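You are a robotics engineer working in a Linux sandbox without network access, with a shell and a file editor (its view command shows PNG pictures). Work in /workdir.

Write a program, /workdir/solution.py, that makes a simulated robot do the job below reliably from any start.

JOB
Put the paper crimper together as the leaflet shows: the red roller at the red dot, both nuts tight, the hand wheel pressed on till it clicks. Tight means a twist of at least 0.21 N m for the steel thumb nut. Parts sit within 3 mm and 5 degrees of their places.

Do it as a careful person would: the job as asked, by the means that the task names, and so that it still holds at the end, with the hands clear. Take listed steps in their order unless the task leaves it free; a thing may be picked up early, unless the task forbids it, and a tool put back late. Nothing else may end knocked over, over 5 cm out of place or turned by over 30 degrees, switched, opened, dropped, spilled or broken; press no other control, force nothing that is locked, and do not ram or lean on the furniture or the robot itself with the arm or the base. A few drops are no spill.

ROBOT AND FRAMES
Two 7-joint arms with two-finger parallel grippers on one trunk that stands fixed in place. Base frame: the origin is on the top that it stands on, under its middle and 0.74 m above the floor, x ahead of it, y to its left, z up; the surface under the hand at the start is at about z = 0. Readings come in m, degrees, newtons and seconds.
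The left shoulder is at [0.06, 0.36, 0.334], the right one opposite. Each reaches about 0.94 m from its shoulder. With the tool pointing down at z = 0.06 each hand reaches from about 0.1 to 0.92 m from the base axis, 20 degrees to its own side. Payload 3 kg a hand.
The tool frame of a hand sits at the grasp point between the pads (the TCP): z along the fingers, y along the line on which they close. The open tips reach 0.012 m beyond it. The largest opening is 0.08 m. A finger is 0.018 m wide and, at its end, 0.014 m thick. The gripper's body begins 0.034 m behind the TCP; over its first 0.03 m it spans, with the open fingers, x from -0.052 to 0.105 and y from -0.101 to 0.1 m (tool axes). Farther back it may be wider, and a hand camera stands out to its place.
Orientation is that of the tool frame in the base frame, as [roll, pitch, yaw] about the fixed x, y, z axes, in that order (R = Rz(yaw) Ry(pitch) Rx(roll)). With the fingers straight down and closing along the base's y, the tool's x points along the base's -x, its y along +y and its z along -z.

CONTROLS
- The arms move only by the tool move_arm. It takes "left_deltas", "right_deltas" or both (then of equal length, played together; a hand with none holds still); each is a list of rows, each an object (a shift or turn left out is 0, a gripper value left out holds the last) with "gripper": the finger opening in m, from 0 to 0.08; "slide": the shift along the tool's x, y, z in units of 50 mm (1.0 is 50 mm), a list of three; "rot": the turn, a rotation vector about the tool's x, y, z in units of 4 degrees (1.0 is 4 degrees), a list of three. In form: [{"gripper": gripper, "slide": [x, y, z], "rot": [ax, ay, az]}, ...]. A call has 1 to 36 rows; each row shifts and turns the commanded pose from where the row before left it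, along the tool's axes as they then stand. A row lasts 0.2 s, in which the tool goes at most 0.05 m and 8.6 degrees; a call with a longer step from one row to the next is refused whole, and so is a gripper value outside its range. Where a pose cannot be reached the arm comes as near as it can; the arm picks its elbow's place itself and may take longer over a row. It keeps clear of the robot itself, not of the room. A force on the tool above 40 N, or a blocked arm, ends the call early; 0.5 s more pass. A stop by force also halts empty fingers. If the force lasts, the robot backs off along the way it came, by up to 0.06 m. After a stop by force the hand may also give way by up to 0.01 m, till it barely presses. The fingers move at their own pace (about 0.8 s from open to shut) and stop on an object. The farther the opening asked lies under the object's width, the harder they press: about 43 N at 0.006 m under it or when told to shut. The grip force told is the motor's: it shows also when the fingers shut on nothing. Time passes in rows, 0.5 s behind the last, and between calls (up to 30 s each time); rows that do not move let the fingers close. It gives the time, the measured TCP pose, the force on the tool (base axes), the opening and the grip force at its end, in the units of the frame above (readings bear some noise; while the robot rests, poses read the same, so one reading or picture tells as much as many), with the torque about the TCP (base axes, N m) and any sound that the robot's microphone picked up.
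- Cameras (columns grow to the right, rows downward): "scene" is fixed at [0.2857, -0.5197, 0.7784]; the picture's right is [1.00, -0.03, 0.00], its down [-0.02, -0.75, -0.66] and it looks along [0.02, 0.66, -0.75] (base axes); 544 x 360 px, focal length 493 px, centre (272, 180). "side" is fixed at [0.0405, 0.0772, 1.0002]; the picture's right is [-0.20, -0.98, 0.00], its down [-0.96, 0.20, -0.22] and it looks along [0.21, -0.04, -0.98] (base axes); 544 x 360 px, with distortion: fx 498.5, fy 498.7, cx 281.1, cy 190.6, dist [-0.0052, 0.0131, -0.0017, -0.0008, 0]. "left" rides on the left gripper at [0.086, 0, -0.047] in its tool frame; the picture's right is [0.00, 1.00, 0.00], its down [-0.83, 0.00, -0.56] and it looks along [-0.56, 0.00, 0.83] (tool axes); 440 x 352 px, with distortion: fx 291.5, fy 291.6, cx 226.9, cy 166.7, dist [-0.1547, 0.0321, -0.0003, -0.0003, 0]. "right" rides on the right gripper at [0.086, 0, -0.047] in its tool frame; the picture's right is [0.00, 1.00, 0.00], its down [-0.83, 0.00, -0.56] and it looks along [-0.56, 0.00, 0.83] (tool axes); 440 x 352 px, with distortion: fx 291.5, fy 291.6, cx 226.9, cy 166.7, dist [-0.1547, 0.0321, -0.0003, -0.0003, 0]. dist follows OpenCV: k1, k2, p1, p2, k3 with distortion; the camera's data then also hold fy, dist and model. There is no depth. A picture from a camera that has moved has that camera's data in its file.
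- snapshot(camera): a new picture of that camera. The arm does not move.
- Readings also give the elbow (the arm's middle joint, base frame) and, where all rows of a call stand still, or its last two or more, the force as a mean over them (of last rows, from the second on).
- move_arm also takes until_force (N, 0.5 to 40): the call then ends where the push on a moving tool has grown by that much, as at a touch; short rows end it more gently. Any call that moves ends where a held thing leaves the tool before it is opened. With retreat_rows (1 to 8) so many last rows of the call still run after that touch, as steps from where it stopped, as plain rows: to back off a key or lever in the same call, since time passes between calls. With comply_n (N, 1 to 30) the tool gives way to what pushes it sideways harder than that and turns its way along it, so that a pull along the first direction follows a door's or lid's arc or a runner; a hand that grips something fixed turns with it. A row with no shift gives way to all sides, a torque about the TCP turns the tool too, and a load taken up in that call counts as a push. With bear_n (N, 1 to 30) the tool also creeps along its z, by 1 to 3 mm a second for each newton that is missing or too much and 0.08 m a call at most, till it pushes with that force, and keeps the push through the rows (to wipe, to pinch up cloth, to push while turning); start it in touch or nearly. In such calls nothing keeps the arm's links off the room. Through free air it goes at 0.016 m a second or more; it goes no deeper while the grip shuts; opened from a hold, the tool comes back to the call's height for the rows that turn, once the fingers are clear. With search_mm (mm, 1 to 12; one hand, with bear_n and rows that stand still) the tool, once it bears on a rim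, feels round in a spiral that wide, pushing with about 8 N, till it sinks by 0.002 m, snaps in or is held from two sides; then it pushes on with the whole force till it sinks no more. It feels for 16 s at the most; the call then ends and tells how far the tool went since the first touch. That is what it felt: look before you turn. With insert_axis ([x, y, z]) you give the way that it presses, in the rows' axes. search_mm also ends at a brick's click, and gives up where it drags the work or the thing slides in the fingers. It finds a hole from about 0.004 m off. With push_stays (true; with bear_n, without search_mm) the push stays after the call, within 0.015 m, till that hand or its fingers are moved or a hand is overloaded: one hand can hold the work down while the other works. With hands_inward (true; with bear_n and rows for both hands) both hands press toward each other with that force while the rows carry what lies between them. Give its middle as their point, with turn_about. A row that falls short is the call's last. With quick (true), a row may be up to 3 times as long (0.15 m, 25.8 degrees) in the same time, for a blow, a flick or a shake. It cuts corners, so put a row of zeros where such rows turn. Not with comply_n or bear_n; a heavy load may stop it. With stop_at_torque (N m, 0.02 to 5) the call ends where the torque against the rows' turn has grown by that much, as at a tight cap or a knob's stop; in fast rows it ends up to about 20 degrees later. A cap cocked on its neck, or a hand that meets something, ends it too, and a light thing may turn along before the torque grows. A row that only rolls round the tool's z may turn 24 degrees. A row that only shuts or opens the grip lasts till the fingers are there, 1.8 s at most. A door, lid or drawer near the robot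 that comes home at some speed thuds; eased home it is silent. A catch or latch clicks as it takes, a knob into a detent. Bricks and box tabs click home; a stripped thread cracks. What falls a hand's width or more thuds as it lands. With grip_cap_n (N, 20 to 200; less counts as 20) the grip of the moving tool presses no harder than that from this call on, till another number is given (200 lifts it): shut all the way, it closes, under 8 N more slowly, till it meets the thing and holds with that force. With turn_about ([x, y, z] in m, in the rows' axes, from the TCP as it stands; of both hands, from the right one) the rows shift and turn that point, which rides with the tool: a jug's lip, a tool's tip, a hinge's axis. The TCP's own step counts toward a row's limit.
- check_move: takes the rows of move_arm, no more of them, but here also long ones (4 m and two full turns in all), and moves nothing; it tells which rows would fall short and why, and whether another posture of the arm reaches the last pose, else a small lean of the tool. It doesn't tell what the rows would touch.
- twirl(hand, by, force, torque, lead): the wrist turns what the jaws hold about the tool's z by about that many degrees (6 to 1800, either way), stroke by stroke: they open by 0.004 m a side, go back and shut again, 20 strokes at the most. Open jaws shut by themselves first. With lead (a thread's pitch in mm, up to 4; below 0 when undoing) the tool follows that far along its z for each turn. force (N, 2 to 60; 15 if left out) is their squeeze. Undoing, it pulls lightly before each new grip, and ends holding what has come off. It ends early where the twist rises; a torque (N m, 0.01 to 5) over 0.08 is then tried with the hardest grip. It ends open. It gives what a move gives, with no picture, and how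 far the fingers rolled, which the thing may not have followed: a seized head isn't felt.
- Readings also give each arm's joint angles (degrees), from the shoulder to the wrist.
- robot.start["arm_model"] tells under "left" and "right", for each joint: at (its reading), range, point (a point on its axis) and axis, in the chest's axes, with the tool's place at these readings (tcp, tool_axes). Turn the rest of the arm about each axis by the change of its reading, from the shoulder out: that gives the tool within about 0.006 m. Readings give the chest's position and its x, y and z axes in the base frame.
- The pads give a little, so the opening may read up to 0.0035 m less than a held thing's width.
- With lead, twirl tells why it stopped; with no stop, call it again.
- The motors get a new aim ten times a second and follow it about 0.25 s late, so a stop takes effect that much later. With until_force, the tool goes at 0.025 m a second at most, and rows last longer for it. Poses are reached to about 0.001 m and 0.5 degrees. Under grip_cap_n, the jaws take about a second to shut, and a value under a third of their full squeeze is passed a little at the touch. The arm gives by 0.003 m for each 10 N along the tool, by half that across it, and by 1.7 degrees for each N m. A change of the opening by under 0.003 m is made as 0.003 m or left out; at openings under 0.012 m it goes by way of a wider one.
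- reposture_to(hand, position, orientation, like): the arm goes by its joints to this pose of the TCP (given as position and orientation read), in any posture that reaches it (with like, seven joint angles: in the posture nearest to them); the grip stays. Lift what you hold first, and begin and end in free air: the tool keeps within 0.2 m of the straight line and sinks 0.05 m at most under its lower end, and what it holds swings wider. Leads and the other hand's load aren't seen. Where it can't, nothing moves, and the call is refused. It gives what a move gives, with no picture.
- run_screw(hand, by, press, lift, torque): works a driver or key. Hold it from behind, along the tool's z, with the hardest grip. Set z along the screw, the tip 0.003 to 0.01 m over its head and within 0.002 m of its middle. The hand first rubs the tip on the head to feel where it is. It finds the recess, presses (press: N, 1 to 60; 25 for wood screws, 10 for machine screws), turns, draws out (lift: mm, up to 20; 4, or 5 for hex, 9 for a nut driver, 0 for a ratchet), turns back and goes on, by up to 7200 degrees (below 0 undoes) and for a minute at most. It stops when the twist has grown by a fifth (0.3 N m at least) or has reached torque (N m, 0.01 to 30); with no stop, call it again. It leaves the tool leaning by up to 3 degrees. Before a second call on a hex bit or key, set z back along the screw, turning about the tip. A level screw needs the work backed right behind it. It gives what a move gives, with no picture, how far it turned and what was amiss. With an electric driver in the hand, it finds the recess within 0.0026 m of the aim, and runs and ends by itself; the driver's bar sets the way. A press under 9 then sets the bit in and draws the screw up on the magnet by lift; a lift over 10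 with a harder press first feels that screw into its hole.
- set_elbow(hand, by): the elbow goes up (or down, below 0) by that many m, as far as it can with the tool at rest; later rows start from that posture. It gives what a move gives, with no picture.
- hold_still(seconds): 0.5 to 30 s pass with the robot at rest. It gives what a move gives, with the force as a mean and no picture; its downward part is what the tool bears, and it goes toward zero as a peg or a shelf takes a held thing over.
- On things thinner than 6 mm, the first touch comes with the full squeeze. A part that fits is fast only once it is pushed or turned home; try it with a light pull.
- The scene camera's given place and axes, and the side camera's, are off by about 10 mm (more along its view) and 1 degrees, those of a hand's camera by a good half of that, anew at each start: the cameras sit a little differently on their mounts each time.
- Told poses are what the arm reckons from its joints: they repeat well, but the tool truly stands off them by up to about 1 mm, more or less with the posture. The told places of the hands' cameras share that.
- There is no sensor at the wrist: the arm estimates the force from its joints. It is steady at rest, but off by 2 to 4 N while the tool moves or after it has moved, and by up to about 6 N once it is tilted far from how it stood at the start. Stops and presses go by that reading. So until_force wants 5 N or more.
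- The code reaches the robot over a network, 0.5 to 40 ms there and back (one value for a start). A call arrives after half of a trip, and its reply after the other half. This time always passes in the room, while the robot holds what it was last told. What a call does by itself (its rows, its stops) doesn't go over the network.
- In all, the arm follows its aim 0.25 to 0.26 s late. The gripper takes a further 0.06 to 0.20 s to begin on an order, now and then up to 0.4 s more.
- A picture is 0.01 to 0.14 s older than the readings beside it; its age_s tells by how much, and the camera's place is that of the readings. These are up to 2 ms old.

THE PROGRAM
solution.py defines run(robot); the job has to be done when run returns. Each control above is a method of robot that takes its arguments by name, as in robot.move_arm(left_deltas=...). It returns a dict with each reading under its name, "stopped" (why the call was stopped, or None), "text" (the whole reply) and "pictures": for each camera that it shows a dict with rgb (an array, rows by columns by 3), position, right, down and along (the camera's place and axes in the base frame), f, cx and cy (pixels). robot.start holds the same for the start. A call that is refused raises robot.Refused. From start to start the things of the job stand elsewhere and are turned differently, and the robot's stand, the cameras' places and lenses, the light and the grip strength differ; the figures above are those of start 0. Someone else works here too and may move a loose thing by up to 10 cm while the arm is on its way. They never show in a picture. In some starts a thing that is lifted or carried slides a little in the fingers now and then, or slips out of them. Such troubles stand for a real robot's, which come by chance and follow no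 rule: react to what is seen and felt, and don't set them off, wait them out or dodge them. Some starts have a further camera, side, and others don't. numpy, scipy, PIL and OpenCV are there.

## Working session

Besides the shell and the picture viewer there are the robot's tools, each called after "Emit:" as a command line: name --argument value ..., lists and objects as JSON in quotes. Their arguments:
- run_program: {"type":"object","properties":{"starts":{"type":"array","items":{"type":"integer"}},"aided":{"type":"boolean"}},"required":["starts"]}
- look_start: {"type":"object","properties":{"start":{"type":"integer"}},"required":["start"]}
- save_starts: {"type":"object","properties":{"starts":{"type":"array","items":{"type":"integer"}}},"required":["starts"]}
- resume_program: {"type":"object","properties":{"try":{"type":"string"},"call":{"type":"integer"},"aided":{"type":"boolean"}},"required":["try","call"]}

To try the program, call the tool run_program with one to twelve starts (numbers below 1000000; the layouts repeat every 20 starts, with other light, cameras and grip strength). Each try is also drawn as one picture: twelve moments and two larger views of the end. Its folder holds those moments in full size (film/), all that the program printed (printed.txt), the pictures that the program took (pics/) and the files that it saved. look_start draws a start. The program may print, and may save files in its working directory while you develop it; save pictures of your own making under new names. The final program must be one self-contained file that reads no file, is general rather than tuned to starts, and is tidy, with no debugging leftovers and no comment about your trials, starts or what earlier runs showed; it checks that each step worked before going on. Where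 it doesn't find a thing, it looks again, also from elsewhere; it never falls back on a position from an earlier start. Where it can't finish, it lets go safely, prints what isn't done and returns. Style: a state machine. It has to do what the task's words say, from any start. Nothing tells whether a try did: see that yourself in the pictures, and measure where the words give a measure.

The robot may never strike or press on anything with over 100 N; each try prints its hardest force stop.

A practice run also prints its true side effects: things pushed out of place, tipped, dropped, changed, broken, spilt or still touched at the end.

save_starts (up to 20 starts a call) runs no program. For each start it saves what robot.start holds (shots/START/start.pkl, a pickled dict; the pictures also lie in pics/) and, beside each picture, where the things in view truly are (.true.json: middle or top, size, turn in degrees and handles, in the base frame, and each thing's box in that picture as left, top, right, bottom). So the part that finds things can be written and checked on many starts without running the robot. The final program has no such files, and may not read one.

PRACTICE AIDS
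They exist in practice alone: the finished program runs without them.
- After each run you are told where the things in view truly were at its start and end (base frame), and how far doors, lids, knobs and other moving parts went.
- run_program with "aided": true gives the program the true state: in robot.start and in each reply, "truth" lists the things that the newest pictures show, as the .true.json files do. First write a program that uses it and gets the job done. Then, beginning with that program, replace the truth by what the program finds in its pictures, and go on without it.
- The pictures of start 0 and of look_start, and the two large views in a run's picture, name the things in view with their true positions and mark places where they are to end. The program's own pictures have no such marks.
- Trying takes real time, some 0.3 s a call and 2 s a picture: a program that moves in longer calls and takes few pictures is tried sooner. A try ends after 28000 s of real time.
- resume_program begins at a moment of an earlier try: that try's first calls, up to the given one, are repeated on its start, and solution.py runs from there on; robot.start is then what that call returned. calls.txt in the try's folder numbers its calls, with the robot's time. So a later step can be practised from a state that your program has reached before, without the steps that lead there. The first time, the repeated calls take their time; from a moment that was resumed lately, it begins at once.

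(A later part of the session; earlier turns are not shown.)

Emit:
run_program --starts '[1,13]' --aided true

```text
start 1: the program ran to its end; ended at 825 s after 318 calls; force stops 0; side effects: none; picture: runs/027_start1/film.png
truly, at the start (base frame, m): brass bush middle [0.378, -0.003, 0.008], turned -138.0 degrees; brass bush middle [0.281, 0.294, 0.026], turned -114.0 degrees; spacer sleeve middle [0.429, 0.414, 0.066], turned -63.0 degrees; idle roller middle [0.353, 0.253, 0.055], turned -15.0 degrees; brass bush middle [0.313, 0.08, 0.008], turned 52.0 degrees; brass bush middle [0.466, 0.127, 0.008], turned 35.0 degrees; spacer sleeve middle [0.486, -0.125, 0.066], turned -91.0 degrees; drive roller middle [0.505, 0.08, 0.062], turned 88.0 degrees; bearing plate middle [0.18, -0.016, 0.005], turned -29.0 degrees; steel thumb nut middle [0.279, 0.287, 0.009], turned 23.0 degrees; steel thumb nut middle [0.341, -0.057, 0.009], turned 97.0 degrees; hand wheel middle [0.495, 0.191, 0.014], turned -9.0 degrees; parts block middle [0.415, 0.372, 0.022], turned -63.0 degrees; parts block middle [0.455, -0.094, 0.022], turned -91.0 degrees; paper crimper leaflet middle [0.642, 0.167, 0.133], turned -91.0 degrees; brass thumb nut middle [0.508, -0.28, 0.009], turned 90.0 degrees
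truly, at the end (base frame, m): brass bush middle [0.409, 0.141, 0.109], turned -118.0 degrees; brass bush middle [0.408, 0.11, 0.019], turned 166.0 degrees; spacer sleeve middle [0.408, 0.191, 0.058], turned 86.0 degrees; idle roller middle [0.409, 0.141, 0.062], turned 65.0 degrees; brass bush middle [0.408, 0.11, 0.109], turned 90.0 degrees; brass bush middle [0.408, 0.141, 0.019], turned 160.0 degrees; spacer sleeve middle [0.408, 0.059, 0.058], turned -40.0 degrees; drive roller middle [0.408, 0.11, 0.069], turned 88.0 degrees; bearing plate middle [0.408, 0.126, 0.103], turned -90.0 degrees; steel thumb nut middle [0.408, 0.191, 0.117], turned -23.0 degrees; steel thumb nut middle [0.408, 0.059, 0.117], turned 71.0 degrees; hand wheel middle [0.408, 0.11, 0.133], turned 131.0 degrees
lower bush: in place
lower bush: in place
red roller: in place
idle roller: in place
sleeve: in place
sleeve: in place
plate: in place
upper bush: in place
upper bush: in place
thumb nut: in place
thumb nut: in place
hand wheel: in place
The crimper is put together.

start 13: the program ran to its end; ended at 253 s after 151 calls; force stops 0; side effects: none; picture: runs/027_start13/film.png
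truly, at the start (base frame, m): brass bush middle [0.261, 0.245, 0.026], turned -126.0 degrees; brass bush middle [0.36, 0.375, 0.008], turned 134.0 degrees; spacer sleeve middle [0.461, 0.367, 0.066], turned -100.0 degrees; idle roller middle [0.391, 0.315, 0.061], turned -154.0 degrees; brass bush middle [0.224, 0.112, 0.008], turned -31.0 degrees; brass bush middle [0.337, -0.16, 0.008], turned -20.0 degrees; spacer sleeve middle [0.501, -0.13, 0.066], turned -89.0 degrees; drive roller middle [0.512, 0.026, 0.062], turned 166.0 degrees; bearing plate middle [0.28, 0.038, 0.005], turned 130.0 degrees; steel thumb nut middle [0.265, 0.251, 0.009], turned -150.0 degrees; steel thumb nut middle [0.314, -0.104, 0.009], turned 113.0 degrees; hand wheel middle [0.491, 0.122, 0.014], turned 124.0 degrees; parts block middle [0.425, 0.342, 0.022], turned -100.0 degrees; paper crimper leaflet middle [0.648, 0.133, 0.133], turned -91.0 degrees; parts block middle [0.469, -0.1, 0.022], turned -89.0 degrees; brass thumb nut middle [0.508, -0.28, 0.009], turned 90.0 degrees
truly, at the end (base frame, m): brass bush middle [0.408, 0.11, 0.019], turned -86.0 degrees; brass bush middle [0.36, 0.375, 0.008], turned 134.0 degrees; spacer sleeve middle [0.46, 0.367, 0.066], turned -100.0 degrees; idle roller middle [0.408, 0.14, 0.062], turned -84.0 degrees; brass bush middle [0.224, 0.112, 0.008], turned -31.0 degrees; brass bush middle [0.408, 0.14, 0.019], turned -139.0 degrees; spacer sleeve middle [0.408, 0.059, 0.058], turned -39.0 degrees; drive roller middle [0.408, 0.11, 0.069], turned 166.0 degrees; bearing plate middle [0.28, 0.038, 0.005], turned 130.0 degrees; steel thumb nut middle [0.265, 0.251, 0.009], turned -150.0 degrees; steel thumb nut middle [0.314, -0.104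, 0.009], turned 113.0 degrees; hand wheel middle [0.491, 0.122, 0.014], turned 124.0 degrees
lower bush: in place
lower bush: in place
red roller: in place
idle roller: in place
sleeve: in place
carry: the right arm finds no clear way
carry: the right arm finds no clear way
carry: the right arm finds no clear way
carry: the right arm finds no clear way
carry: the right arm finds no clear way
carry: the right arm finds no clear way
carry: the right arm finds no clear way
carry: the right arm finds no clear way
carry: the right arm finds no clear way
Not done: sleeve, plate, upper bush, upper bush, thumb nut, thumb nut, hand wheel.
```

View /workdir/runs/027_start1/film.png

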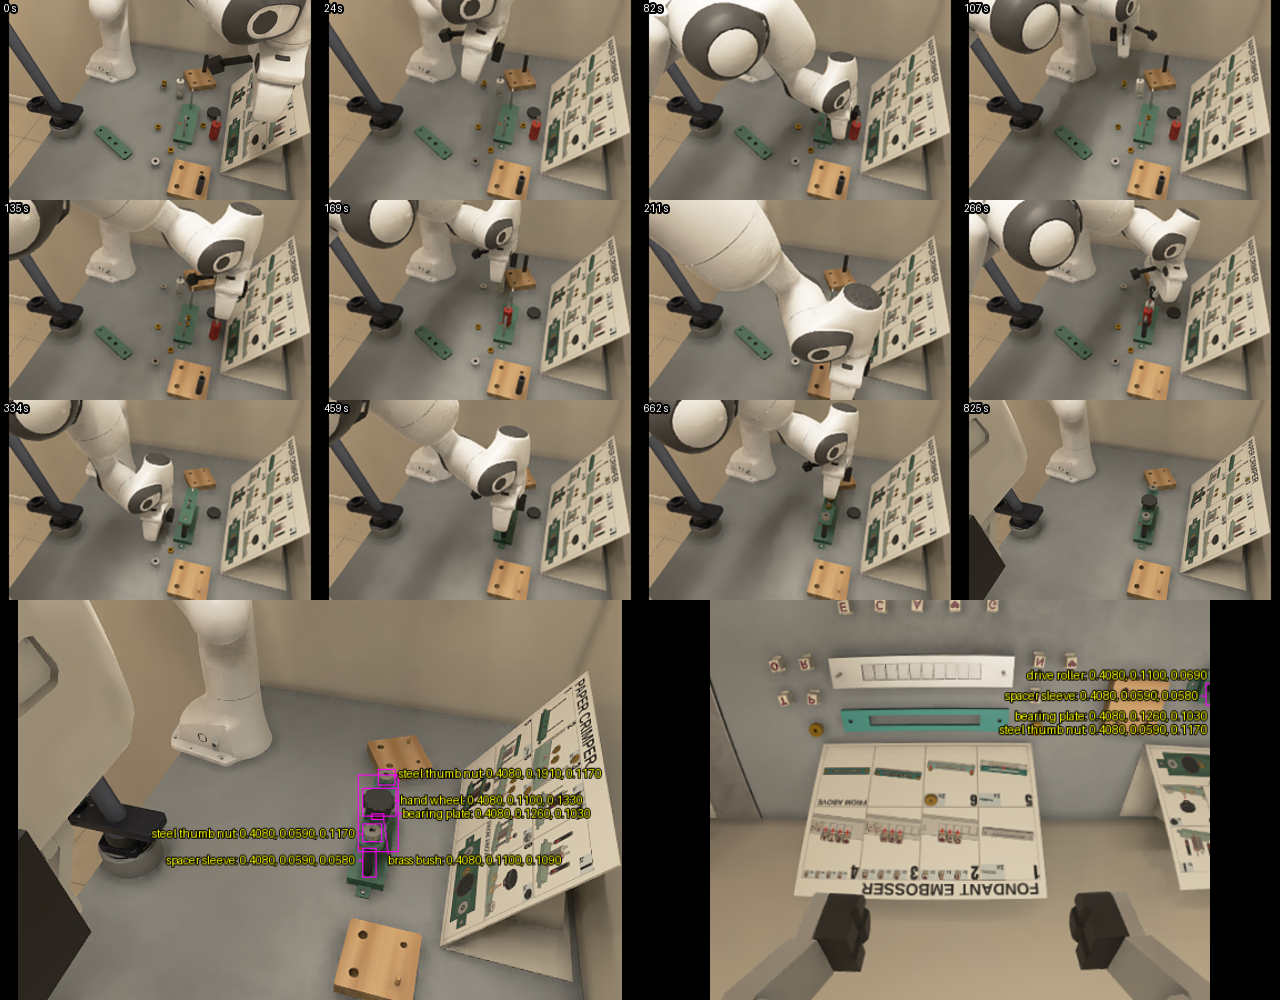

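```bash
cd /workdir && ls runs/027_start1; cat lg.sh; tail -130 runs/027_start1/log.txt | cut -c1-220
```

```text
calls.txt
film
film.png
log.txt
pics
printed.txt
solution.py
states.pkl
views.pkl
#!/bin/sh
# short log of a run
grep -v "^\[[0-9]*s c[0-9]*\]      " runs/$1/log.txt | grep -v "\] \(choose\|approach\|grasp\|carry\|insert\|release\|verify\|recover\|lay\)$" | sed 's/  */ /g; s/\[ /[/g; s/ t0 / /g; s/\([0-9]\)\. /\1 /g; s/\.\]/]/g' | cut -c1-${2:-170}
[232s c221]      move_ r [407.8 140.4 123.4] w19.5 F [-0.6, -1.2, 4.6] {'search_mm': 4} row 2 (right hand): it sank and bears again, or is held from two sides; the commanded pose is now t  
[232s c221]   over seat [0.5 0.4 0.1]
[232s c221] release
[233s c222]      move_ r [407.8 140.3 123.3] w34.5 F [-0.4, -0.5, 3.4]    
[233s c223]      move_ r [407.5 140.3 168.3] w34.5 F [2.6, 0.5, 1.1]    
[233s c223] verify
[234s c224]   seating 0.57 bush[408.  140.8 109. ] t0 s0.73 1
[234s c224]   seating 0.57 bush[408.  140.8 109. ] t0 s1.00 1
[234s c224]   true seat [1.  0.2 0. ] 0
[234s c224] choose
[234s c224]   PLAN 0s right nut[340.8 -56.8   9. ] t0 s0.68 -> ('thumb nut', -66) cost 0.2 hold [0.  0.  6.5] | yaw-0 pit-0 o41 c0.0 | yaw-0 pit-0 o41 c0.0
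[234s c224] approach
[234s c225]      move_ r [407.2 140.  188.2] w34.5 F [2.4, -1.2, -0.6]    
[235s c226]      repos r [340.4 -56.6 187. ] w34.5 F [1.6, 3.3, 1.0]    
[235s c227]      move_ r [340.3 -56.6 186.8] w41.5 F [2.6, 2.7, 1.7]    
[236s c230]      move_ r [340.4 -57.2  61. ] w41.5 F [0.2, 0.4, 4.1]    
[236s c231]   err [-0.1  0.4  0. ]
[236s c231] grasp
[237s c232]      move_ r [341.9 -55.9  32.9] w41.5 F [2.3, 1.4, 2.4]    
[237s c233]      move_ r [340.4 -56.2  15.6] w41.5 F [1.1, 0.0, 3.8] {'until_force': 10}   
[237s c234]      move_ r [340.4 -56.2  15.6] w27.0 F [1.0, -0.1, 3.5]    
[238s c235]      move_ r [340.2 -56.5  39. ] w27.0 F [0.9, 0.9, 0.4]    
[238s c235] carry
[238s c236]      move_ r [340.1 -56.8 190.8] w27.0 F [0.5, 0.2, 0.8]    
[239s c237]      repos r [407.4  59.7 190.7] w27.0 F [1.0, -1.0, -0.8]    
[239s c237] insert
[239s c239]      move_ r [408.4  58.6 164.9] w27.0 F [2.9, 2.1, 2.5]    
[240s c240]      move_ r [407.1  59.4 151.4] w27.0 F [2.2, 1.5, 2.5]    
[241s c241]      move_ r [407.3  59.5 134.3] w27.0 F [2.4, -2.1, 0.8] {'until_force': 7} row 11 (right hand): the force on the tool changed by as much as was asked; the commanded pose now   
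[242s c242]   sag -1.0 [0.2 0.5 0.3]
[243s c243]      move_ r [406.6  58.9 131.1] w26.9 F [3.6, 1.0, 2.7] {'search_mm': 4} row 2 (right hand): it sank and bears again, or is held from two sides; the commanded pose is now t  
[243s c243]   over seat [-0.6 -0.4  0.2]
[243s c243] screw
[261s c244]      twirl r [408.   59.  127.7] w41.9 F [0.1, 0.1, 1.9] {'torque': 0.25}   720.0
[278s c245]      twirl r [407.8  59.  125.3] w41.9 F [2.5, -0.1, 2.3] {'torque': 0.25}   720.0
[299s c246]      twirl r [407.8  59.  123.1] w42.0 F [0.7, 0.9, 3.9] {'torque': 0.25}   720.0
[300s c247]      move_ r [408.3  58.6 124. ] w42.0 F [2.0, -0.7, 0.9]    
[301s c248]      move_ r [408.2  58.9 124. ] w27.6 F [1.9, -0.3, 1.6]    
[304s c249]      move_ r [408.2  58.7 123.9] w27.2 F [1.8, -0.3, 1.4] {'stop_at_torque': 0.5}   
[304s c250]      move_ r [408.3  58.8 123.9] w41.2 F [1.1, 0.4, 1.3]    
[304s c251]      move_ r [407.4  59.4 123.8] w41.2 F [1.6, -0.4, 2.5]    
[305s c252]      move_ r [407.5  58.9 123.7] w26.8 F [1.6, -3.3, 3.2]    
[308s c253]      move_ r [407.8  58.9 123.7] w26.8 F [0.3, -1.2, 2.3] {'stop_at_torque': 0.5} row 10 (right hand): the torque grew by the amount asked; the commanded pose is now the measured on  
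[309s c254]      move_ r [407.8  58.9 123.7] w41.9 F [1.0, 0.8, 1.6]    
[309s c255]      move_ r [408.1  59.  123.6] w41.9 F [1.9, 1.9, 0.3]    
[310s c256]      move_ r [408.   59.1 123.6] w27.6 F [1.4, 2.3, 0.5]    
[312s c257]      move_ r [408.2  59.  123.5] w26.8 F [2.2, 0.9, 2.6] {'stop_at_torque': 0.25} row 9 (right hand): the torque grew by the amount asked; the commanded pose is now the measured one  
[312s c258]      move_ r [408.1  59.1 123.5] w41.7 F [2.1, 1.3, 2.9]    
[313s c259]      move_ r [408.2  59.1 168.9] w41.7 F [1.7, 0.3, 3.0]    
[313s c259] verify
[313s c260]   seating 0.56 nut[407.8  59.3 117. ] t0 s0.68 1
[313s c260]   seating 0.56 nut[407.8  59.3 117. ] t0 s1.00 1
[313s c260]   true seat [ 0.2 -0.3  0. ] 0
[313s c260] choose
[313s c260]   PLAN 0s right nut[279.8 287.8   9. ] t0 s0.44 -> ('thumb nut', 66) cost 1.3 hold [0.  0.  6.5] | yaw20 pit-0 o41 c1.1 | yaw-0 pit-0 o41 c0.0
[313s c260] approach
[314s c261]      move_ r [408.1  59.4 187.4] w41.7 F [1.8, 0.8, 0.2]    
[314s c262]      repos r [279.7 287.9 186.8] w41.7 F [1.6, -0.1, 2.5]    
[314s c263]      move_ r [279.4 287.9 187.5] w41.7 F [3.0, 1.4, 2.6]    
[315s c266]      move_ r [279.  287.7  59.6] w41.7 F [2.5, 0.7, 2.9]    
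[316s c267]   err [-0.2  0.7  0. ]
[316s c267] grasp
[316s c268]      move_ r [279.  287.6  33.9] w41.7 F [2.7, 0.5, 3.0]    
[317s c269]      move_ r [279.4 287.3  15.3] w41.7 F [2.7, 0.2, 4.1] {'until_force': 10}   
[317s c270]      move_ r [279.4 287.3  15.4] w27.3 F [2.5, 0.1, 4.3]    
[318s c271]      move_ r [278.6 287.4  38.5] w27.3 F [2.7, 0.7, -2.0]    
[318s c271] carry
[318s c272]      move_ r [280.  287.8 191.2] w27.3 F [2.2, 0.3, 0.8]    
[319s c273]      repos r [408.3 190.5 190.9] w27.3 F [1.9, 3.0, -2.0]    
[319s c273] insert
[320s c275]      move_ r [408.1 192.  163.5] w27.3 F [0.3, -0.8, -0.3]    
[320s c276]      move_ r [408.1 191.7 151.6] w27.3 F [1.8, -1.0, 2.4]    
[321s c277]      move_ r [408.1 191.6 134.9] w27.3 F [0.4, 0.2, 3.0] {'until_force': 7} row 12 (right hand): the force on the tool changed by as much as was asked; the commanded pose now   
[322s c278]   sag 0.0 [ 0.3  0.4 -0.6]
[324s c279]      move_ r [408. 191. 131.] w27.3 F [0.8, 1.0, 2.0] {'search_mm': 4} row 2 (right hand): it sank and bears again, or is held from two sides; the commanded pose is now t  
[324s c279]   over seat [-0.5 -0.3  0.4]
[324s c279] screw
[339s c280]      twirl r [407.3 191.  128.8] w42.4 F [1.2, -0.1, 3.3] {'torque': 0.25}   720.0
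[356s c281]      twirl r [408.1 190.9 125.7] w42.8 F [0.4, 1.9, 2.8] {'torque': 0.25}   720.0
[379s c282]      twirl r [408.1 190.9 122.8] w41.9 F [2.9, 0.6, 1.4] {'torque': 0.25}   720.0
[379s c283]      move_ r [408.6 191.3 122.8] w41.9 F [2.4, -0.4, 3.6]    
[381s c284]      move_ r [408.5 190.9 123.2] w27.4 F [2.6, -1.0, 3.0]    
[384s c285]      move_ r [408.5 190.6 123.1] w27.3 F [0.2, 1.0, 2.8] {'stop_at_torque': 0.5}   
[385s c286]      move_ r [408.5 190.6 123.1] w41.3 F [1.3, 2.2, 1.4]    
[385s c287]      move_ r [407.9 191.9 123.9] w41.3 F [3.4, -0.2, 0.9]    
[386s c288]      move_ r [408.  190.9 123.6] w27.0 F [2.0, -1.4, 2.4]    
[392s c289]      move_ r [408.2 190.8 123.4] w27.0 F [3.1, -2.6, 4.3] {'stop_at_torque': 0.5}   
[393s c290]      move_ r [408.2 190.8 123.4] w41.0 F [1.6, -0.3, 4.5]    
[393s c291]      move_ r [408.5 191.1 123.5] w41.0 F [2.6, -2.1, 2.0]    
[394s c292]      move_ r [408.5 191.  123.5] w27.4 F [2.6, -3.3, 4.1]    
[395s c293]      move_ r [408.3 191.  123.3] w27.4 F [2.4, 1.6, 4.4] {'stop_at_torque': 0.25} row 2 (right hand): the torque grew by the amount asked; the commanded pose is now the measured one  
[396s c294]      move_ r [408.3 191.  123.3] w41.3 F [2.8, 2.1, 4.2]    
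[396s c295]      move_ r [408.5 190.9 168.2] w41.3 F [3.2, 0.4, 0.0]    
[396s c295] verify
[397s c296]   seating 0.55 nut[408.1 191.3 117. ] t0 s0.44 1
[397s c296]   seating 0.55 nut[408.1 191.3 117. ] t0 s1.00 1
[397s c296]   true seat [-0.1 -0.3  0. ] 0
[397s c296] choose
[397s c296]   PLAN 0s right hand wheel[495.3 190.7  13.5] t0 s0.56 -> ('hand wheel', -15.5) cost 1.4 hold [ 0.   0.  10.5] | yaw-140 pit-0 o65 c1.2 | yaw-0 pit-0 o65 c0.0
[397s c296] approach
[397s c297]      move_ r [408.8 190.8 187.5] w41.3 F [2.8, 1.5, 0.5]    
[399s c298]      repos r [495.8 190.1 187.1] w41.3 F [1.9, -0.3, 2.7]    
[399s c299]      move_ r [495.8 190.1 187. ] w65.4 F [2.0, -0.4, 2.7]    
[400s c302]      move_ r [494.5 190.7  68.6] w65.4 F [0.9, -0.4, 4.0]    
[400s c303]   err [ 1.1  0.3 -0.5]
[400s c303] grasp
[400s c304]      move_ r [496.5 191.2  42. ] w65.4 F [1.3, -0.1, 1.7]    
[401s c305]      move_ r [496.7 191.3  24.4] w65.4 F [2.8, 1.2, 3.6] {'until_force': 10}   
[401s c306]      move_ r [496.3 191.3  24.4] w50.8 F [3.1, 2.0, 1.0]    
[402s c307]      move_ r [496.2 191.1  48.6] w50.8 F [2.0, 0.4, -0.5]    
[402s c307] carry
[403s c308]      move_ r [496.4 191.3 199.5] w50.8 F [3.3, 0.0, 1.4]    
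[405s c309]      repos r [407.7 109.9 199.6] w50.8 F [2.3, 2.2, 1.4]    
[405s c309] insert
[406s c311]      move_ r [407.9 109.2 179.8] w50.8 F [2.4, -1.1, 3.1]    
[406s c312]      move_ r [407.6 109.7 167.6] w50.8 F [1.7, 0.3, 1.6]    
[407s c313]      move_ r [407.2 110.6 144.6] w50.8 F [3.7, -1.4, 4.4] {'until_force': 7} row 15 (right hand): the force on the tool changed by as much as was asked; the commanded pose now   
[407s c313]   over seat [-0.3  0.8 -0.4]
[407s c313] press
[409s c314]      move_ r [407.5 110.6 143.5] w50.8 F [3.4, -0.1, 0.3] {'until_force': 20} row 8 (right hand): the force on the tool changed by as much as was asked; the commanded pose now l snap 
[410s c315]      move_ r [407.7 110.5 144.2] w64.7 F [2.7, 0.1, 0.9]    
[410s c316]      move_ r [407.3 110.7 189. ] w64.7 F [1.4, 0.2, 0.5]    
[410s c316] verify
[410s c317]   seating 0.25 hand wheel[407.9 109.8 132.9] t0 s0.56 1
[411s c317]   seating 0.25 hand wheel[407.9 109.8 132.9] t0 s1.00 1
[411s c317]   true seat [0.1 0.2 0.1] 0
[411s c317] choose
[411s c317] finish
[411s c318]      repos r [ 340.2 -420.8  550. ] w64.7 F [3.0, 0.1, 2.0]    
[411s c318] END cpu 78
```

```bash
cd /workdir && cat src/40_kin.py src/45_arm.py src/50_room.py src/60_travel.py
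```

```text
# ---------------------------------------------------------------- the arms

# Balls that cover an arm, as (along the link, along its joint's axis, 0, radius):
# three behind the tool, seven back from the wrist, three at the elbow, eight from the shoulder.
LINKS = MM * np.array([(-160, 0, 0, 50), (-200, 0, 0, 50), (-250, 0, 0, 50),
                       (0, 0, 0, 55), (0, -75, 0, 58), (-60, -85, 0, 42), (-120, -75, 0, 45), (-180, -35, 0, 55),
                       (-250, 0, 0, 62), (-320, 0, 0, 62), (0, -55, 0, 62), (0, 0, 0, 62), (0, 55, 0, 62),
                       (100, 0, 0, 64), (170, 0, 0, 64), (240, 0, 0, 64), (0, -65, 0, 68), (0, 65, 0, 68),
                       (-100, 0, 0, 75), (-200, 0, 0, 70), (-300, 0, 0, 85)])


class Chain:
    """The joints of one arm: where its links are, and which angles reach a pose."""

    def __init__(self, model, chest):
        self.rest = np.array(model["at"], float)
        self.low, self.high = np.array(model["range"], float).T
        self.middle = (self.low + self.high) / 2
        self.points = chest.place(model["point"])
        self.axes = unit(np.array(model["axis"], float) @ chest.R.T)
        self.tool = Pose(chest.place(model["tcp"]),
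                         Rotation.from_matrix(chest.R @ np.array(model["tool_axes"]).T).as_matrix())
        self.lines = np.dstack([np.c_[self.points, np.ones(7)], np.c_[self.axes, np.zeros(7)]])
        self.twists = np.zeros((7, 4, 4))
        self.twists[:, :3] = np.dstack([np.cross(np.eye(3), self.axes[:, None]), np.cross(self.points, self.axes)])

    def forward(self, q):
        """The tool's pose, with a point on each joint's axis and that axis."""
        angles = np.radians(q - self.rest)[:, None, None]
        turns = np.eye(4) + np.sin(angles) * self.twists + (1 - np.cos(angles)) * (self.twists @ self.twists)
        frames = np.array(list(itertools.accumulate(turns, np.matmul)))[:, :3]
        lines = frames @ self.lines
        return Pose(frames[-1, :, 3], frames[-1, :, :3]) @ self.tool, lines[..., 0], lines[..., 1]

    def reach(self, q, goal, free=slice(None), rounds=25):
        """The least change of the free joints that brings the tool to goal, or None."""
        q = np.array(q, float)
        for _ in range(rounds):
            tool, points, axes = self.forward(q)
            error = np.concatenate([goal.p - tool.p, rotvec_of(goal.R @ tool.R.T)])
            if np.abs(error).max() < 3e-4:
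                return q
            (a, b, c), (x, y, z) = axes.T, (tool.p - points).T
            J = np.array([b * z - c * y, c * x - a * z, a * y - b * x, a, b, c])[:, free]
            step = np.degrees(J.T @ np.linalg.solve(J @ J.T + 1e-4 * np.eye(6), error))
            q[free] += step * min(1.0, 25.0 / np.abs(step).max())
        return None

    def room_to_limits(self, q):
        return min((q - self.low).min(), (self.high - q).min())

    def posture(self, goal, swivel):
        """The elbow-up posture for goal with the third joint at swivel, or None."""
        shoulder = self.points[0]
        azimuth = bearing(goal.p - 0.2 * goal.axis - shoulder) * np.sign(self.axes[0, 2])
        q = np.array([azimuth - swivel, 0.0, swivel, 130.0, 0.0, 50.0, 0.0])
        tool, _, axes = self.forward(q)
        q[6] = math.degrees(rotvec_of(swing(goal.axis, tool.axis) @ goal.R @ tool.R.T) @ axes[6])
        q = self.reach(q, goal, [0, 1, 3, 4, 5, 6], 12)
        if q is not None:
            q[6] = self.middle[6] + wrap(q[6] - self.middle[6])
        return q

    def balls(self, q):
        """The tool's pose, and balls (x, y, z, radius) that cover the arm."""
        tool, points, axes = self.forward(q)
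        shoulder, elbow, wrist = points[[0, 3, 5]]
        upper, along = axes[2] * np.sign(axes[2] @ (elbow - shoulder)), axes[4] * np.sign(axes[4] @ (wrist - elbow))
        balls = LINKS.copy()
        balls[:, :3] = (np.repeat([tool.p, wrist, elbow, shoulder], (3, 7, 3, 8), 0)
                        + LINKS[:, :1] * np.repeat([tool.axis, along, along, upper, Z], (3, 7, 3, 5, 3), 0)
                        + LINKS[:, 1:2] * np.repeat([axes[5], axes[3], axes[1]], (10, 3, 8), 0))
        return tool, balls


class Setback(Exception):
    """A step did not go as planned."""


class Arm:
    """One arm with its hand and its camera."""

    def __init__(self, robot, name):
        start = robot.start
        self.robot, self.name = robot, name
        self.chain = Chain(start["arm_model"][name],
                           Pose(np.array(start["chest position"]), np.array(start["chest axes"]).T))
        self.mount = Mount()
        self.twin = None
        place, yaw, swivel = PARKING[name]
        self.parked = self.chain.posture(Pose(np.array(place), tool_axes(yaw)), swivel)
        self.parked_balls = self.chain.balls(self.parked)[1]
        self.home = self.chain.posture(Pose(np.array([0.36, place[1] / 3, 0.36]), DOWN), swivel)
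        self.failed = []
        self.heard = ""
        self.take(start)

    def shuns(self, tool):
        """Whether the arm has failed at about this pose before."""
        return any(distance < 15 * MM and angle < 14 for distance, angle in map(tool.apart, self.failed))

    def take(self, reply, asked=None):
        """Notes the readings. The next rows start at the measured place, in the orientation last asked for."""
        self.tool = Pose(np.array(reply[f"{self.name}_position"]),
                         Rotation.from_euler("xyz", reply[f"{self.name}_orientation"], degrees=True).as_matrix())
        self.q = np.array(reply[f"{self.name}_joint angles"])
        self.opening = reply[f"{self.name}_gripper_width"]
        self.stopped = reply.get("stopped")
        self.heard += str(reply.get("heard") or "")
        self.aim = Pose(self.tool.p, asked.R) if asked and asked.apart(self.tool)[1] < 1.0 else self.tool

    def rows(self, goal, stride, sweep=8.0):
        """The rows of a straight way to the goal."""
        distance, angle = self.aim.apart(goal)
        count = max(1, math.ceil(distance / stride), math.ceil(angle / sweep))
        way = [self.aim.toward(goal, i / count) for i in range(count + 1)]
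        steps = [here.inverse() @ there for here, there in itertools.pairwise(way)]
        return [{"slide": (step.p / 0.05).tolist(), "rot": (np.degrees(rotvec_of(step.R)) / 4).tolist()}
                for step in steps]

    def play(self, rows, asked=None, **options):
        self.take(self.robot.move_arm(**{f"{self.name}_deltas": rows}, **options), asked)

    def feel(self, goal, stride, sweep=8.0, **options):
        """Goes toward the goal till something stops the hand; tells whether something did."""
        rows = self.rows(goal, stride, sweep)
        for first in range(0, len(rows), 34):
            self.play(rows[first:first + 34] + [{}] * (first + 34 >= len(rows)), goal, **options)
            if self.stopped:
                return True
        return False

    def move(self, goal, stride=0.045, **options):
        """Goes to the goal, which must be free."""
        if self.feel(goal, stride, **options) or self.tool.apart(goal)[0] > 6 * MM:
            raise Setback(f"the {self.name} hand did not arrive ({self.stopped or 'it fell short'})")

    def grip(self, opening):
        self.play([{"gripper": float(np.clip(opening, 0.0, 0.08))}], self.aim, grip_cap_n=200)

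    def swing_to(self, goal, q):
        """Goes to the goal by the joints, in the posture nearest to q."""
        orientation = Rotation.from_matrix(goal.R).as_euler("xyz", degrees=True)
        self.take(self.robot.reposture_to(hand=self.name, position=goal.p.tolist(),
                                          orientation=orientation.tolist(), like=q.tolist()))
        if self.stopped:
            raise Setback(f"the {self.name} arm was stopped on its way ({self.stopped})")

    def look(self):
        picture = self.robot.snapshot(camera=self.name)["pictures"][self.name]
        return View(picture, self.mount, self.tool, self.opening)

    def can_reach(self, goal):
        """Asks the controller whether the hand would get to the goal in a straight line."""
        reply = self.robot.check_move(**{f"{self.name}_deltas": self.rows(goal, 0.03)})
        return not any("fall short" in key for key in reply)


# ---------------------------------------------------------------- keeping clear

HAND = MM * np.array([((-24, -103, -65), (24, 103, -34)), ((-33, -103, -110), (33, 103, -65)),
                      ((-25, -106, -145), (25, 100, -100)), ((-45, -45, -210), (45, 45, -100)),
                      ((-53, -17, -80), (-24, 17, -38)), ((20, -6, -100), (80, 6, -60)),
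                      ((66, -14, -78), (108, 14, -40))], float)
HAND_CORNERS = np.vstack([box_corners(box) for box in HAND])
TIP_CORNERS = box_corners(finger_boxes(0.0)[0])
STAND = np.array([(0, 0, 0.03, 0.075), (0, 0, 0.09, 0.085)] + [(0, 0, z, 0.03) for z in np.arange(0.18, 1.0, 0.04)])
OUTER_LINKS = 13
FAR = 20 * MM           # gaps are told up to this
VOXEL = 1.25 * MM


def box_gap(boxes, columns, radii=0.0):
    """The least distance between some boxes and some balls, whose middles are given as columns."""
    beyond = np.maximum(np.maximum(boxes[:, 0, :, None] - columns, columns - boxes[:, 1, :, None]), 0)
    return (np.sqrt((beyond * beyond).sum(1)) - radii).min(initial=1.0)


@cache
def hand_field():
    """The distances to the hand on a grid around it, with the grid's first corner."""
    low, high = HAND_CORNERS.min(0) - FAR - VOXEL, HAND_CORNERS.max(0) + FAR + 2 * VOXEL
    ticks = np.ix_(*(np.arange(a, b, VOXEL, np.float32) for a, b in zip(low, high)))
    squares = (sum(np.float32(tick - tick.clip(a, b)) ** 2 for tick, a, b in zip(ticks, *box)) for box in HAND)
    return np.sqrt(reduce(np.minimum, squares)), low


def ball_gap(balls, others):
    return (cdist(balls[:, :3], others[:, :3]) - balls[:, 3:] - others[:, 3]).min()


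def hand_to_balls(tool, balls):
    return box_gap(HAND, tool.local(balls[:, :3]).T, balls[:, 3])


def shortfall(room, least, ample):
    """A cost that is 0 with ample room, 3 with the least that will do, and endless below."""
    return math.inf if room < least else 3 * max(0.0, (ample - room) / (ample - least)) ** 2


def raised(tool, load, level):
    """The pose straight above tool at which hand and load are all above that level."""
    lowest = tool.place(np.vstack([HAND_CORNERS, TIP_CORNERS, load]))[:, 2].min()
    return tool.shifted(max(0.0, level - lowest) * Z)


class Surroundings:
    """All that an arm must keep clear of: the table, the walls, things and the rest of the robot.

    The backdrop is the part of it that never changes.
    """

    def __init__(self, points, walls, backdrop=None):
        self.points, self.walls = points, walls
        self.backdrop = backdrop or self
        self.patches, self.hints = {}, {}

    @cached_property
    def tree(self):
        return cKDTree(self.points, balanced_tree=False, compact_nodes=False)

    def bounds_gap(self, points, radii=0.0):
        return min((points[:, 2] - radii).min(), ((self.walls - points[:, :2]).min(1) - radii).min())

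    def patch(self, place, reach, thinning=1):
        """As columns, the points within reach of a place, and some more."""
        key = (reach, thinning, *(round(value / 0.02) for value in place.tolist()))
        if key not in self.patches:
            points = self.points[::thinning]
            near = cdist([0.02 * np.array(key[2:])], points)[0] < reach + FAR + 0.018
            self.patches[key] = np.ascontiguousarray(points[near].T)
        return self.patches[key]

    def finger_gap(self, tool, opening):
        columns = self.patch(tool.p - 0.02 * tool.axis, round(opening / 2 + 0.04, 2))
        columns = tool.R.T @ columns - (tool.p @ tool.R)[:, None]
        return min(FAR, box_gap(finger_boxes(round(opening, 4)), columns.compress(abs(columns[0]) < 0.011 + FAR, 1)))

    def hand_gap(self, tool, thinning=1):
        distances, corner = hand_field()
        cells = tool.R.T / VOXEL @ self.patch(tool.p - 0.1 * tool.axis, 0.13, thinning)
        cells -= ((tool.p @ tool.R + corner) / VOXEL - 0.5)[:, None]
        gap = distances.take(np.ravel_multi_index(cells.astype(int), distances.shape, "clip")).min(initial=FAR)
        return gap if thinning > 1 else min(gap, self.bounds_gap(tool.place(HAND_CORNERS)))

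    def load_gap(self, points):
        """The room around a thing that is carried."""
        return self.tree.query(points[::3], distance_upper_bound=0.05)[0].min(initial=1.0)

    def arm_gap(self, arm, q):
        """The room around an arm's links, and between that arm and the rest of the robot."""
        tool, balls = arm.chain.balls(q)
        links, own = balls[:OUTER_LINKS], balls[OUTER_LINKS:]
        twin = arm.twin.parked_balls
        to_robot = min(ball_gap(links, STAND), ball_gap(links, twin), hand_to_balls(tool, twin))
        return min((self.tree.query(links[:, :3], distance_upper_bound=0.1)[0] - links[:, 3]).min(),
                   self.bounds_gap(links[:, :3], links[:, 3]), (to_robot - ROBOT_GAP) / 2,
                   ball_gap(links[:5], own), hand_to_balls(tool, own), hand_to_balls(tool, STAND) - 4 * MM)

    def posture(self, arm, tool, swivel, least=4 * MM):
        """The cost of a pose for an arm that has to rise from there, and its joint angles."""
        q = arm.chain.posture(tool, swivel)
        if q is None or q[3] < STRETCHED or arm.chain.room_to_limits(q) < 3:
            return math.inf, None
        above = arm.chain.reach(q, raised(tool, NO_POINTS, TRAVEL_LEVEL), rounds=8)
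        if above is None:
            return math.inf, None
        return (abs(swivel) / 150 + shortfall(min(self.arm_gap(arm, q), self.arm_gap(arm, above)), least, 30 * MM)
                + shortfall(arm.chain.room_to_limits(q), 3, 25) + max(0, 60 - q[3]) / 40), q

    def hint(self, arm, tool):
        """A hopeful guess of that cost and the best swivel, the same for all poses near this one."""
        key = (arm.name, *(round(value) for value in (tool.p / 0.025).tolist() + (tool.axis * 7).tolist()))
        hints = self.backdrop.hints
        if key not in hints:
            sample = Pose(0.025 * np.array(key[1:4]), swing(-Z, np.array(key[4:], float)) @ DOWN)
            hints[key] = (math.inf, 0)
            for swivel in SWIVELS:
                if abs(swivel) / 150 < hints[key][0]:
                    hints[key] = min(hints[key], (self.backdrop.posture(arm, sample, swivel, -8 * MM)[0], swivel))
        return hints[key]


# ---------------------------------------------------------------- travelling

def room_at(arm, q, load, around):
    """The least room around the arm, its hand and its load in a posture."""
    tool = arm.chain.forward(q)[0]
    return min(around.hand_gap(tool), around.finger_gap(tool, arm.opening), around.load_gap(tool.place(load)),
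               2 * around.arm_gap(arm, q) + 8 * MM)


def swing_is_clear(arm, postures, load, around):
    """Whether straight joint motions through these postures have room, or as much as at their ends."""
    for start, end in itertools.pairwise(postures):
        gaps = [room_at(arm, q, load, around) for q in np.linspace(start, end, 3 + round(np.abs(end - start).max() / 8))]
        if min(gaps) < min(12 * MM, gaps[0] - 2 * MM, gaps[-1] - 2 * MM):
            return False
    return True


def travel(arm, goal, q, around, load=NO_POINTS):
    """Rises, and swings over the bench to above the goal, whose joint angles are q."""
    for by_way_of_home, level in itertools.product((False, True), TRAVEL_LEVEL + np.array([0.0, 0.04, 0.09, 0.15])):
        start, end = raised(arm.aim, load, level), raised(goal, load, level)
        postures = [arm.chain.reach(arm.q, start), *[arm.home] * by_way_of_home, arm.chain.reach(q, end)]
        if any(posture is None for posture in postures) or not swing_is_clear(arm, postures, load, around):
            continue
        if start.p[2] > arm.aim.p[2] + 2 * MM:
            arm.move(start)
        try:
            if by_way_of_home:
                arm.swing_to(arm.chain.forward(arm.home)[0], arm.home)
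            arm.swing_to(end, postures[-1])
            return
        except arm.robot.Refused:
            continue
    arm.failed.append(goal)
    raise Setback(f"the {arm.name} arm finds no clear way")


def descend(arm, stance, height):
    """Comes straight down to that height over a stance, if the controller can follow all the way."""
    if not arm.can_reach(stance.tool):
        arm.failed.append(stance.tool)
        raise Setback(f"the {arm.name} arm cannot get down there")
    if arm.tool.p[2] > stance.tool.p[2] + height:
        arm.move(stance.tool.shifted(height * Z), 0.03)
```

```bash
cd /workdir && ./lg.sh 027_start13 200 | head -40; grep -n "carry" runs/027_start13/log.txt | head -8; sed -n '/c14[0-9]\]/p' runs/027_start13/log.txt | cut -c1-250 | head -30
```

```text
[0s c0] begin
[59s c34] walls [755.8 583 ] dot True base [408.3 124.7 9 ] 89.9 plate[279.9 37.4 5 ] s0.74; red roller[512.4 25.4 62 ] s0.64; sleeve[500.9 -130.7 66 ] s0.84; sleeve[461.5 366.9 66 ] s0.82; hand wheel
[77s c34] PLAN 17s right bush[261.8 244.8 26 ] s0.64 -> ('lower bush', -15.5) cost 3.9 hold [3.5 0 14 ] | yaw20 pit-0 o35 c0.8 | yaw60 pit-0 o35 c1.0
[86s c40] err [0.1 -0.3 0 ]
[93s c50] over seat [-0.1 0.3 0.3]
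[95s c53] seating 0.65 bush[408.3 109.2 19 ] s0.64 1
[95s c53] seating 0.65 bush[408.3 109.2 19 ] s1.00 1
[95s c53] true seat [-0.3 0.8 0 ] 0
[102s c53] PLAN 7s right bush[337.2 -160.7 8 ] s0.71 -> ('lower bush', 15.5) cost 3.4 hold [0 0 14] | yaw-0 pit-0 o35 c0.5 | yaw-120 pit-0 o35 c1.7
[108s c60] err [0.7 0.1 0 ]
[125s c71] sag -0.5 [1 0.6 0.6]
[126s c72] over seat [-0.8 -0.5 -0.3]
[127s c75] seating 0.66 bush[408.3 140.2 19 ] s0.71 1
[127s c75] seating 0.66 bush[408.3 140.2 19 ] s1.00 1
[127s c75] true seat [-0.3 0.8 0 ] 0
[128s c75] PLAN 1s right red roller[512.4 25.4 62 ] s0.64 -> ('red roller', -15.5) cost 0.2 hold [0 0 47] | yaw-0 pit-0 o22 c0.0 | yaw-0 pit-0 o22 c0.0
[131s c82] err [-0.2 -0.5 0 ]
[138s c92] over seat [-0.1 0.9 0 ]
[139s c95] seating 0.48 red roller[408.3 109.2 69 ] s0.64 1
[139s c95] seating 0.48 red roller[408.3 109.2 69 ] s1.00 1
[139s c95] true seat [-0.3 0.8 0 ] 0
[140s c95] PLAN 1s right idle roller[391.6 315.2 61 ] s0.51 -> ('idle roller', 15.5) cost 0.4 hold [0 0 49] | yaw-0 pit-0 o22 c0.2 | yaw70 pit-0 o22 c0.0
[142s c102] err [0.4 -0.1 0 ]
[149s c112] over seat [0.1 0.7 0.2]
[150s c115] seating 0.44 idle roller[408.3 140.2 62 ] s0.51 1
[150s c115] seating 0.44 idle roller[408.3 140.2 62 ] s1.00 1
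[150s c115] true seat [-0.3 -0.2 0 ] 0
[151s c115] PLAN 1s right sleeve[500.9 -130.7 66 ] s0.84 -> ('sleeve', -66) cost 1.7 hold [0 0 39] | yaw-0 pit-0 o32 c0.0 | yaw50 pit-0 o32 c1.3
[153s c122] err [-0.1 -0.2 0 ]
[160s c132] over seat [-0.2 0 0.2]
[161s c135] seating 0.57 sleeve[408.3 58.7 58 ] s0.84 1
[161s c135] seating 0.57 sleeve[408.3 58.7 58 ] s1.00 1
[161s c135] true seat [-0.3 0.3 0 ] 0
[163s c135] PLAN 2s right sleeve[461.5 366.9 66 ] s0.82 -> ('sleeve', 66) cost 2.0 hold [-4.6 0 41.2] | yaw-140 pit-8 o32 c0.7 | yaw30 pit-8 o32 c0.7
[166s c142] err [-0.5 -0.8 0 ]
[167s c146] SETBACK the right arm finds no clear way
[169s c146] SETBACK the right arm finds no clear way
[169s c146] SETBACK the right arm finds no clear way
[169s c146] SETBACK the right arm finds no clear way
[169s c146] SETBACK the right arm finds no clear way
35:[88s c44] carry
63:[111s c64] carry
93:[133s c86] carry
121:[144s c106] carry
149:[155s c126] carry
177:[167s c146] carry
180:[168s c146] carry
183:[169s c146] carry
[165s c141]      move_ r [461.3 366.1 151.8] w32.0 F [0.4, -0.5, -1.1]    
[166s c142]   err [-0.5 -0.8  0. ]
[166s c142] grasp
[166s c143]      move_ r [458.6 365.7 121.5] w32.0 F [0.1, -0.7, 1.2]    
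[166s c144]      move_ r [460.6 365.1 107. ] w32.0 F [0.2, 1.0, -0.7] {'until_force': 10}   
[167s c145]      move_ r [460.6 365.1 107.1] w16.8 F [0.2, 0.8, -0.3]    
[167s c146]      move_ r [460.5 365.6 131.2] w16.8 F [-0.8, -0.1, -2.2]    
[167s c146] carry
[167s c146]   SETBACK the right arm finds no clear way
[167s c146] recover
[168s c146] carry
[169s c146]   SETBACK the right arm finds no clear way
[169s c146] recover
[169s c146] carry
[169s c146]   SETBACK the right arm finds no clear way
[169s c146] recover
[169s c146] carry
[169s c146]   SETBACK the right arm finds no clear way
[169s c146] recover
[169s c146] carry
[169s c146]   SETBACK the right arm finds no clear way
[169s c146] recover
[169s c146] carry
[169s c146]   SETBACK the right arm finds no clear way
[169s c146] recover
[169s c146] carry
[170s c146]   SETBACK the right arm finds no clear way
[170s c146] recover
[170s c146] carry
[170s c146]   SETBACK the right arm finds no clear way
```

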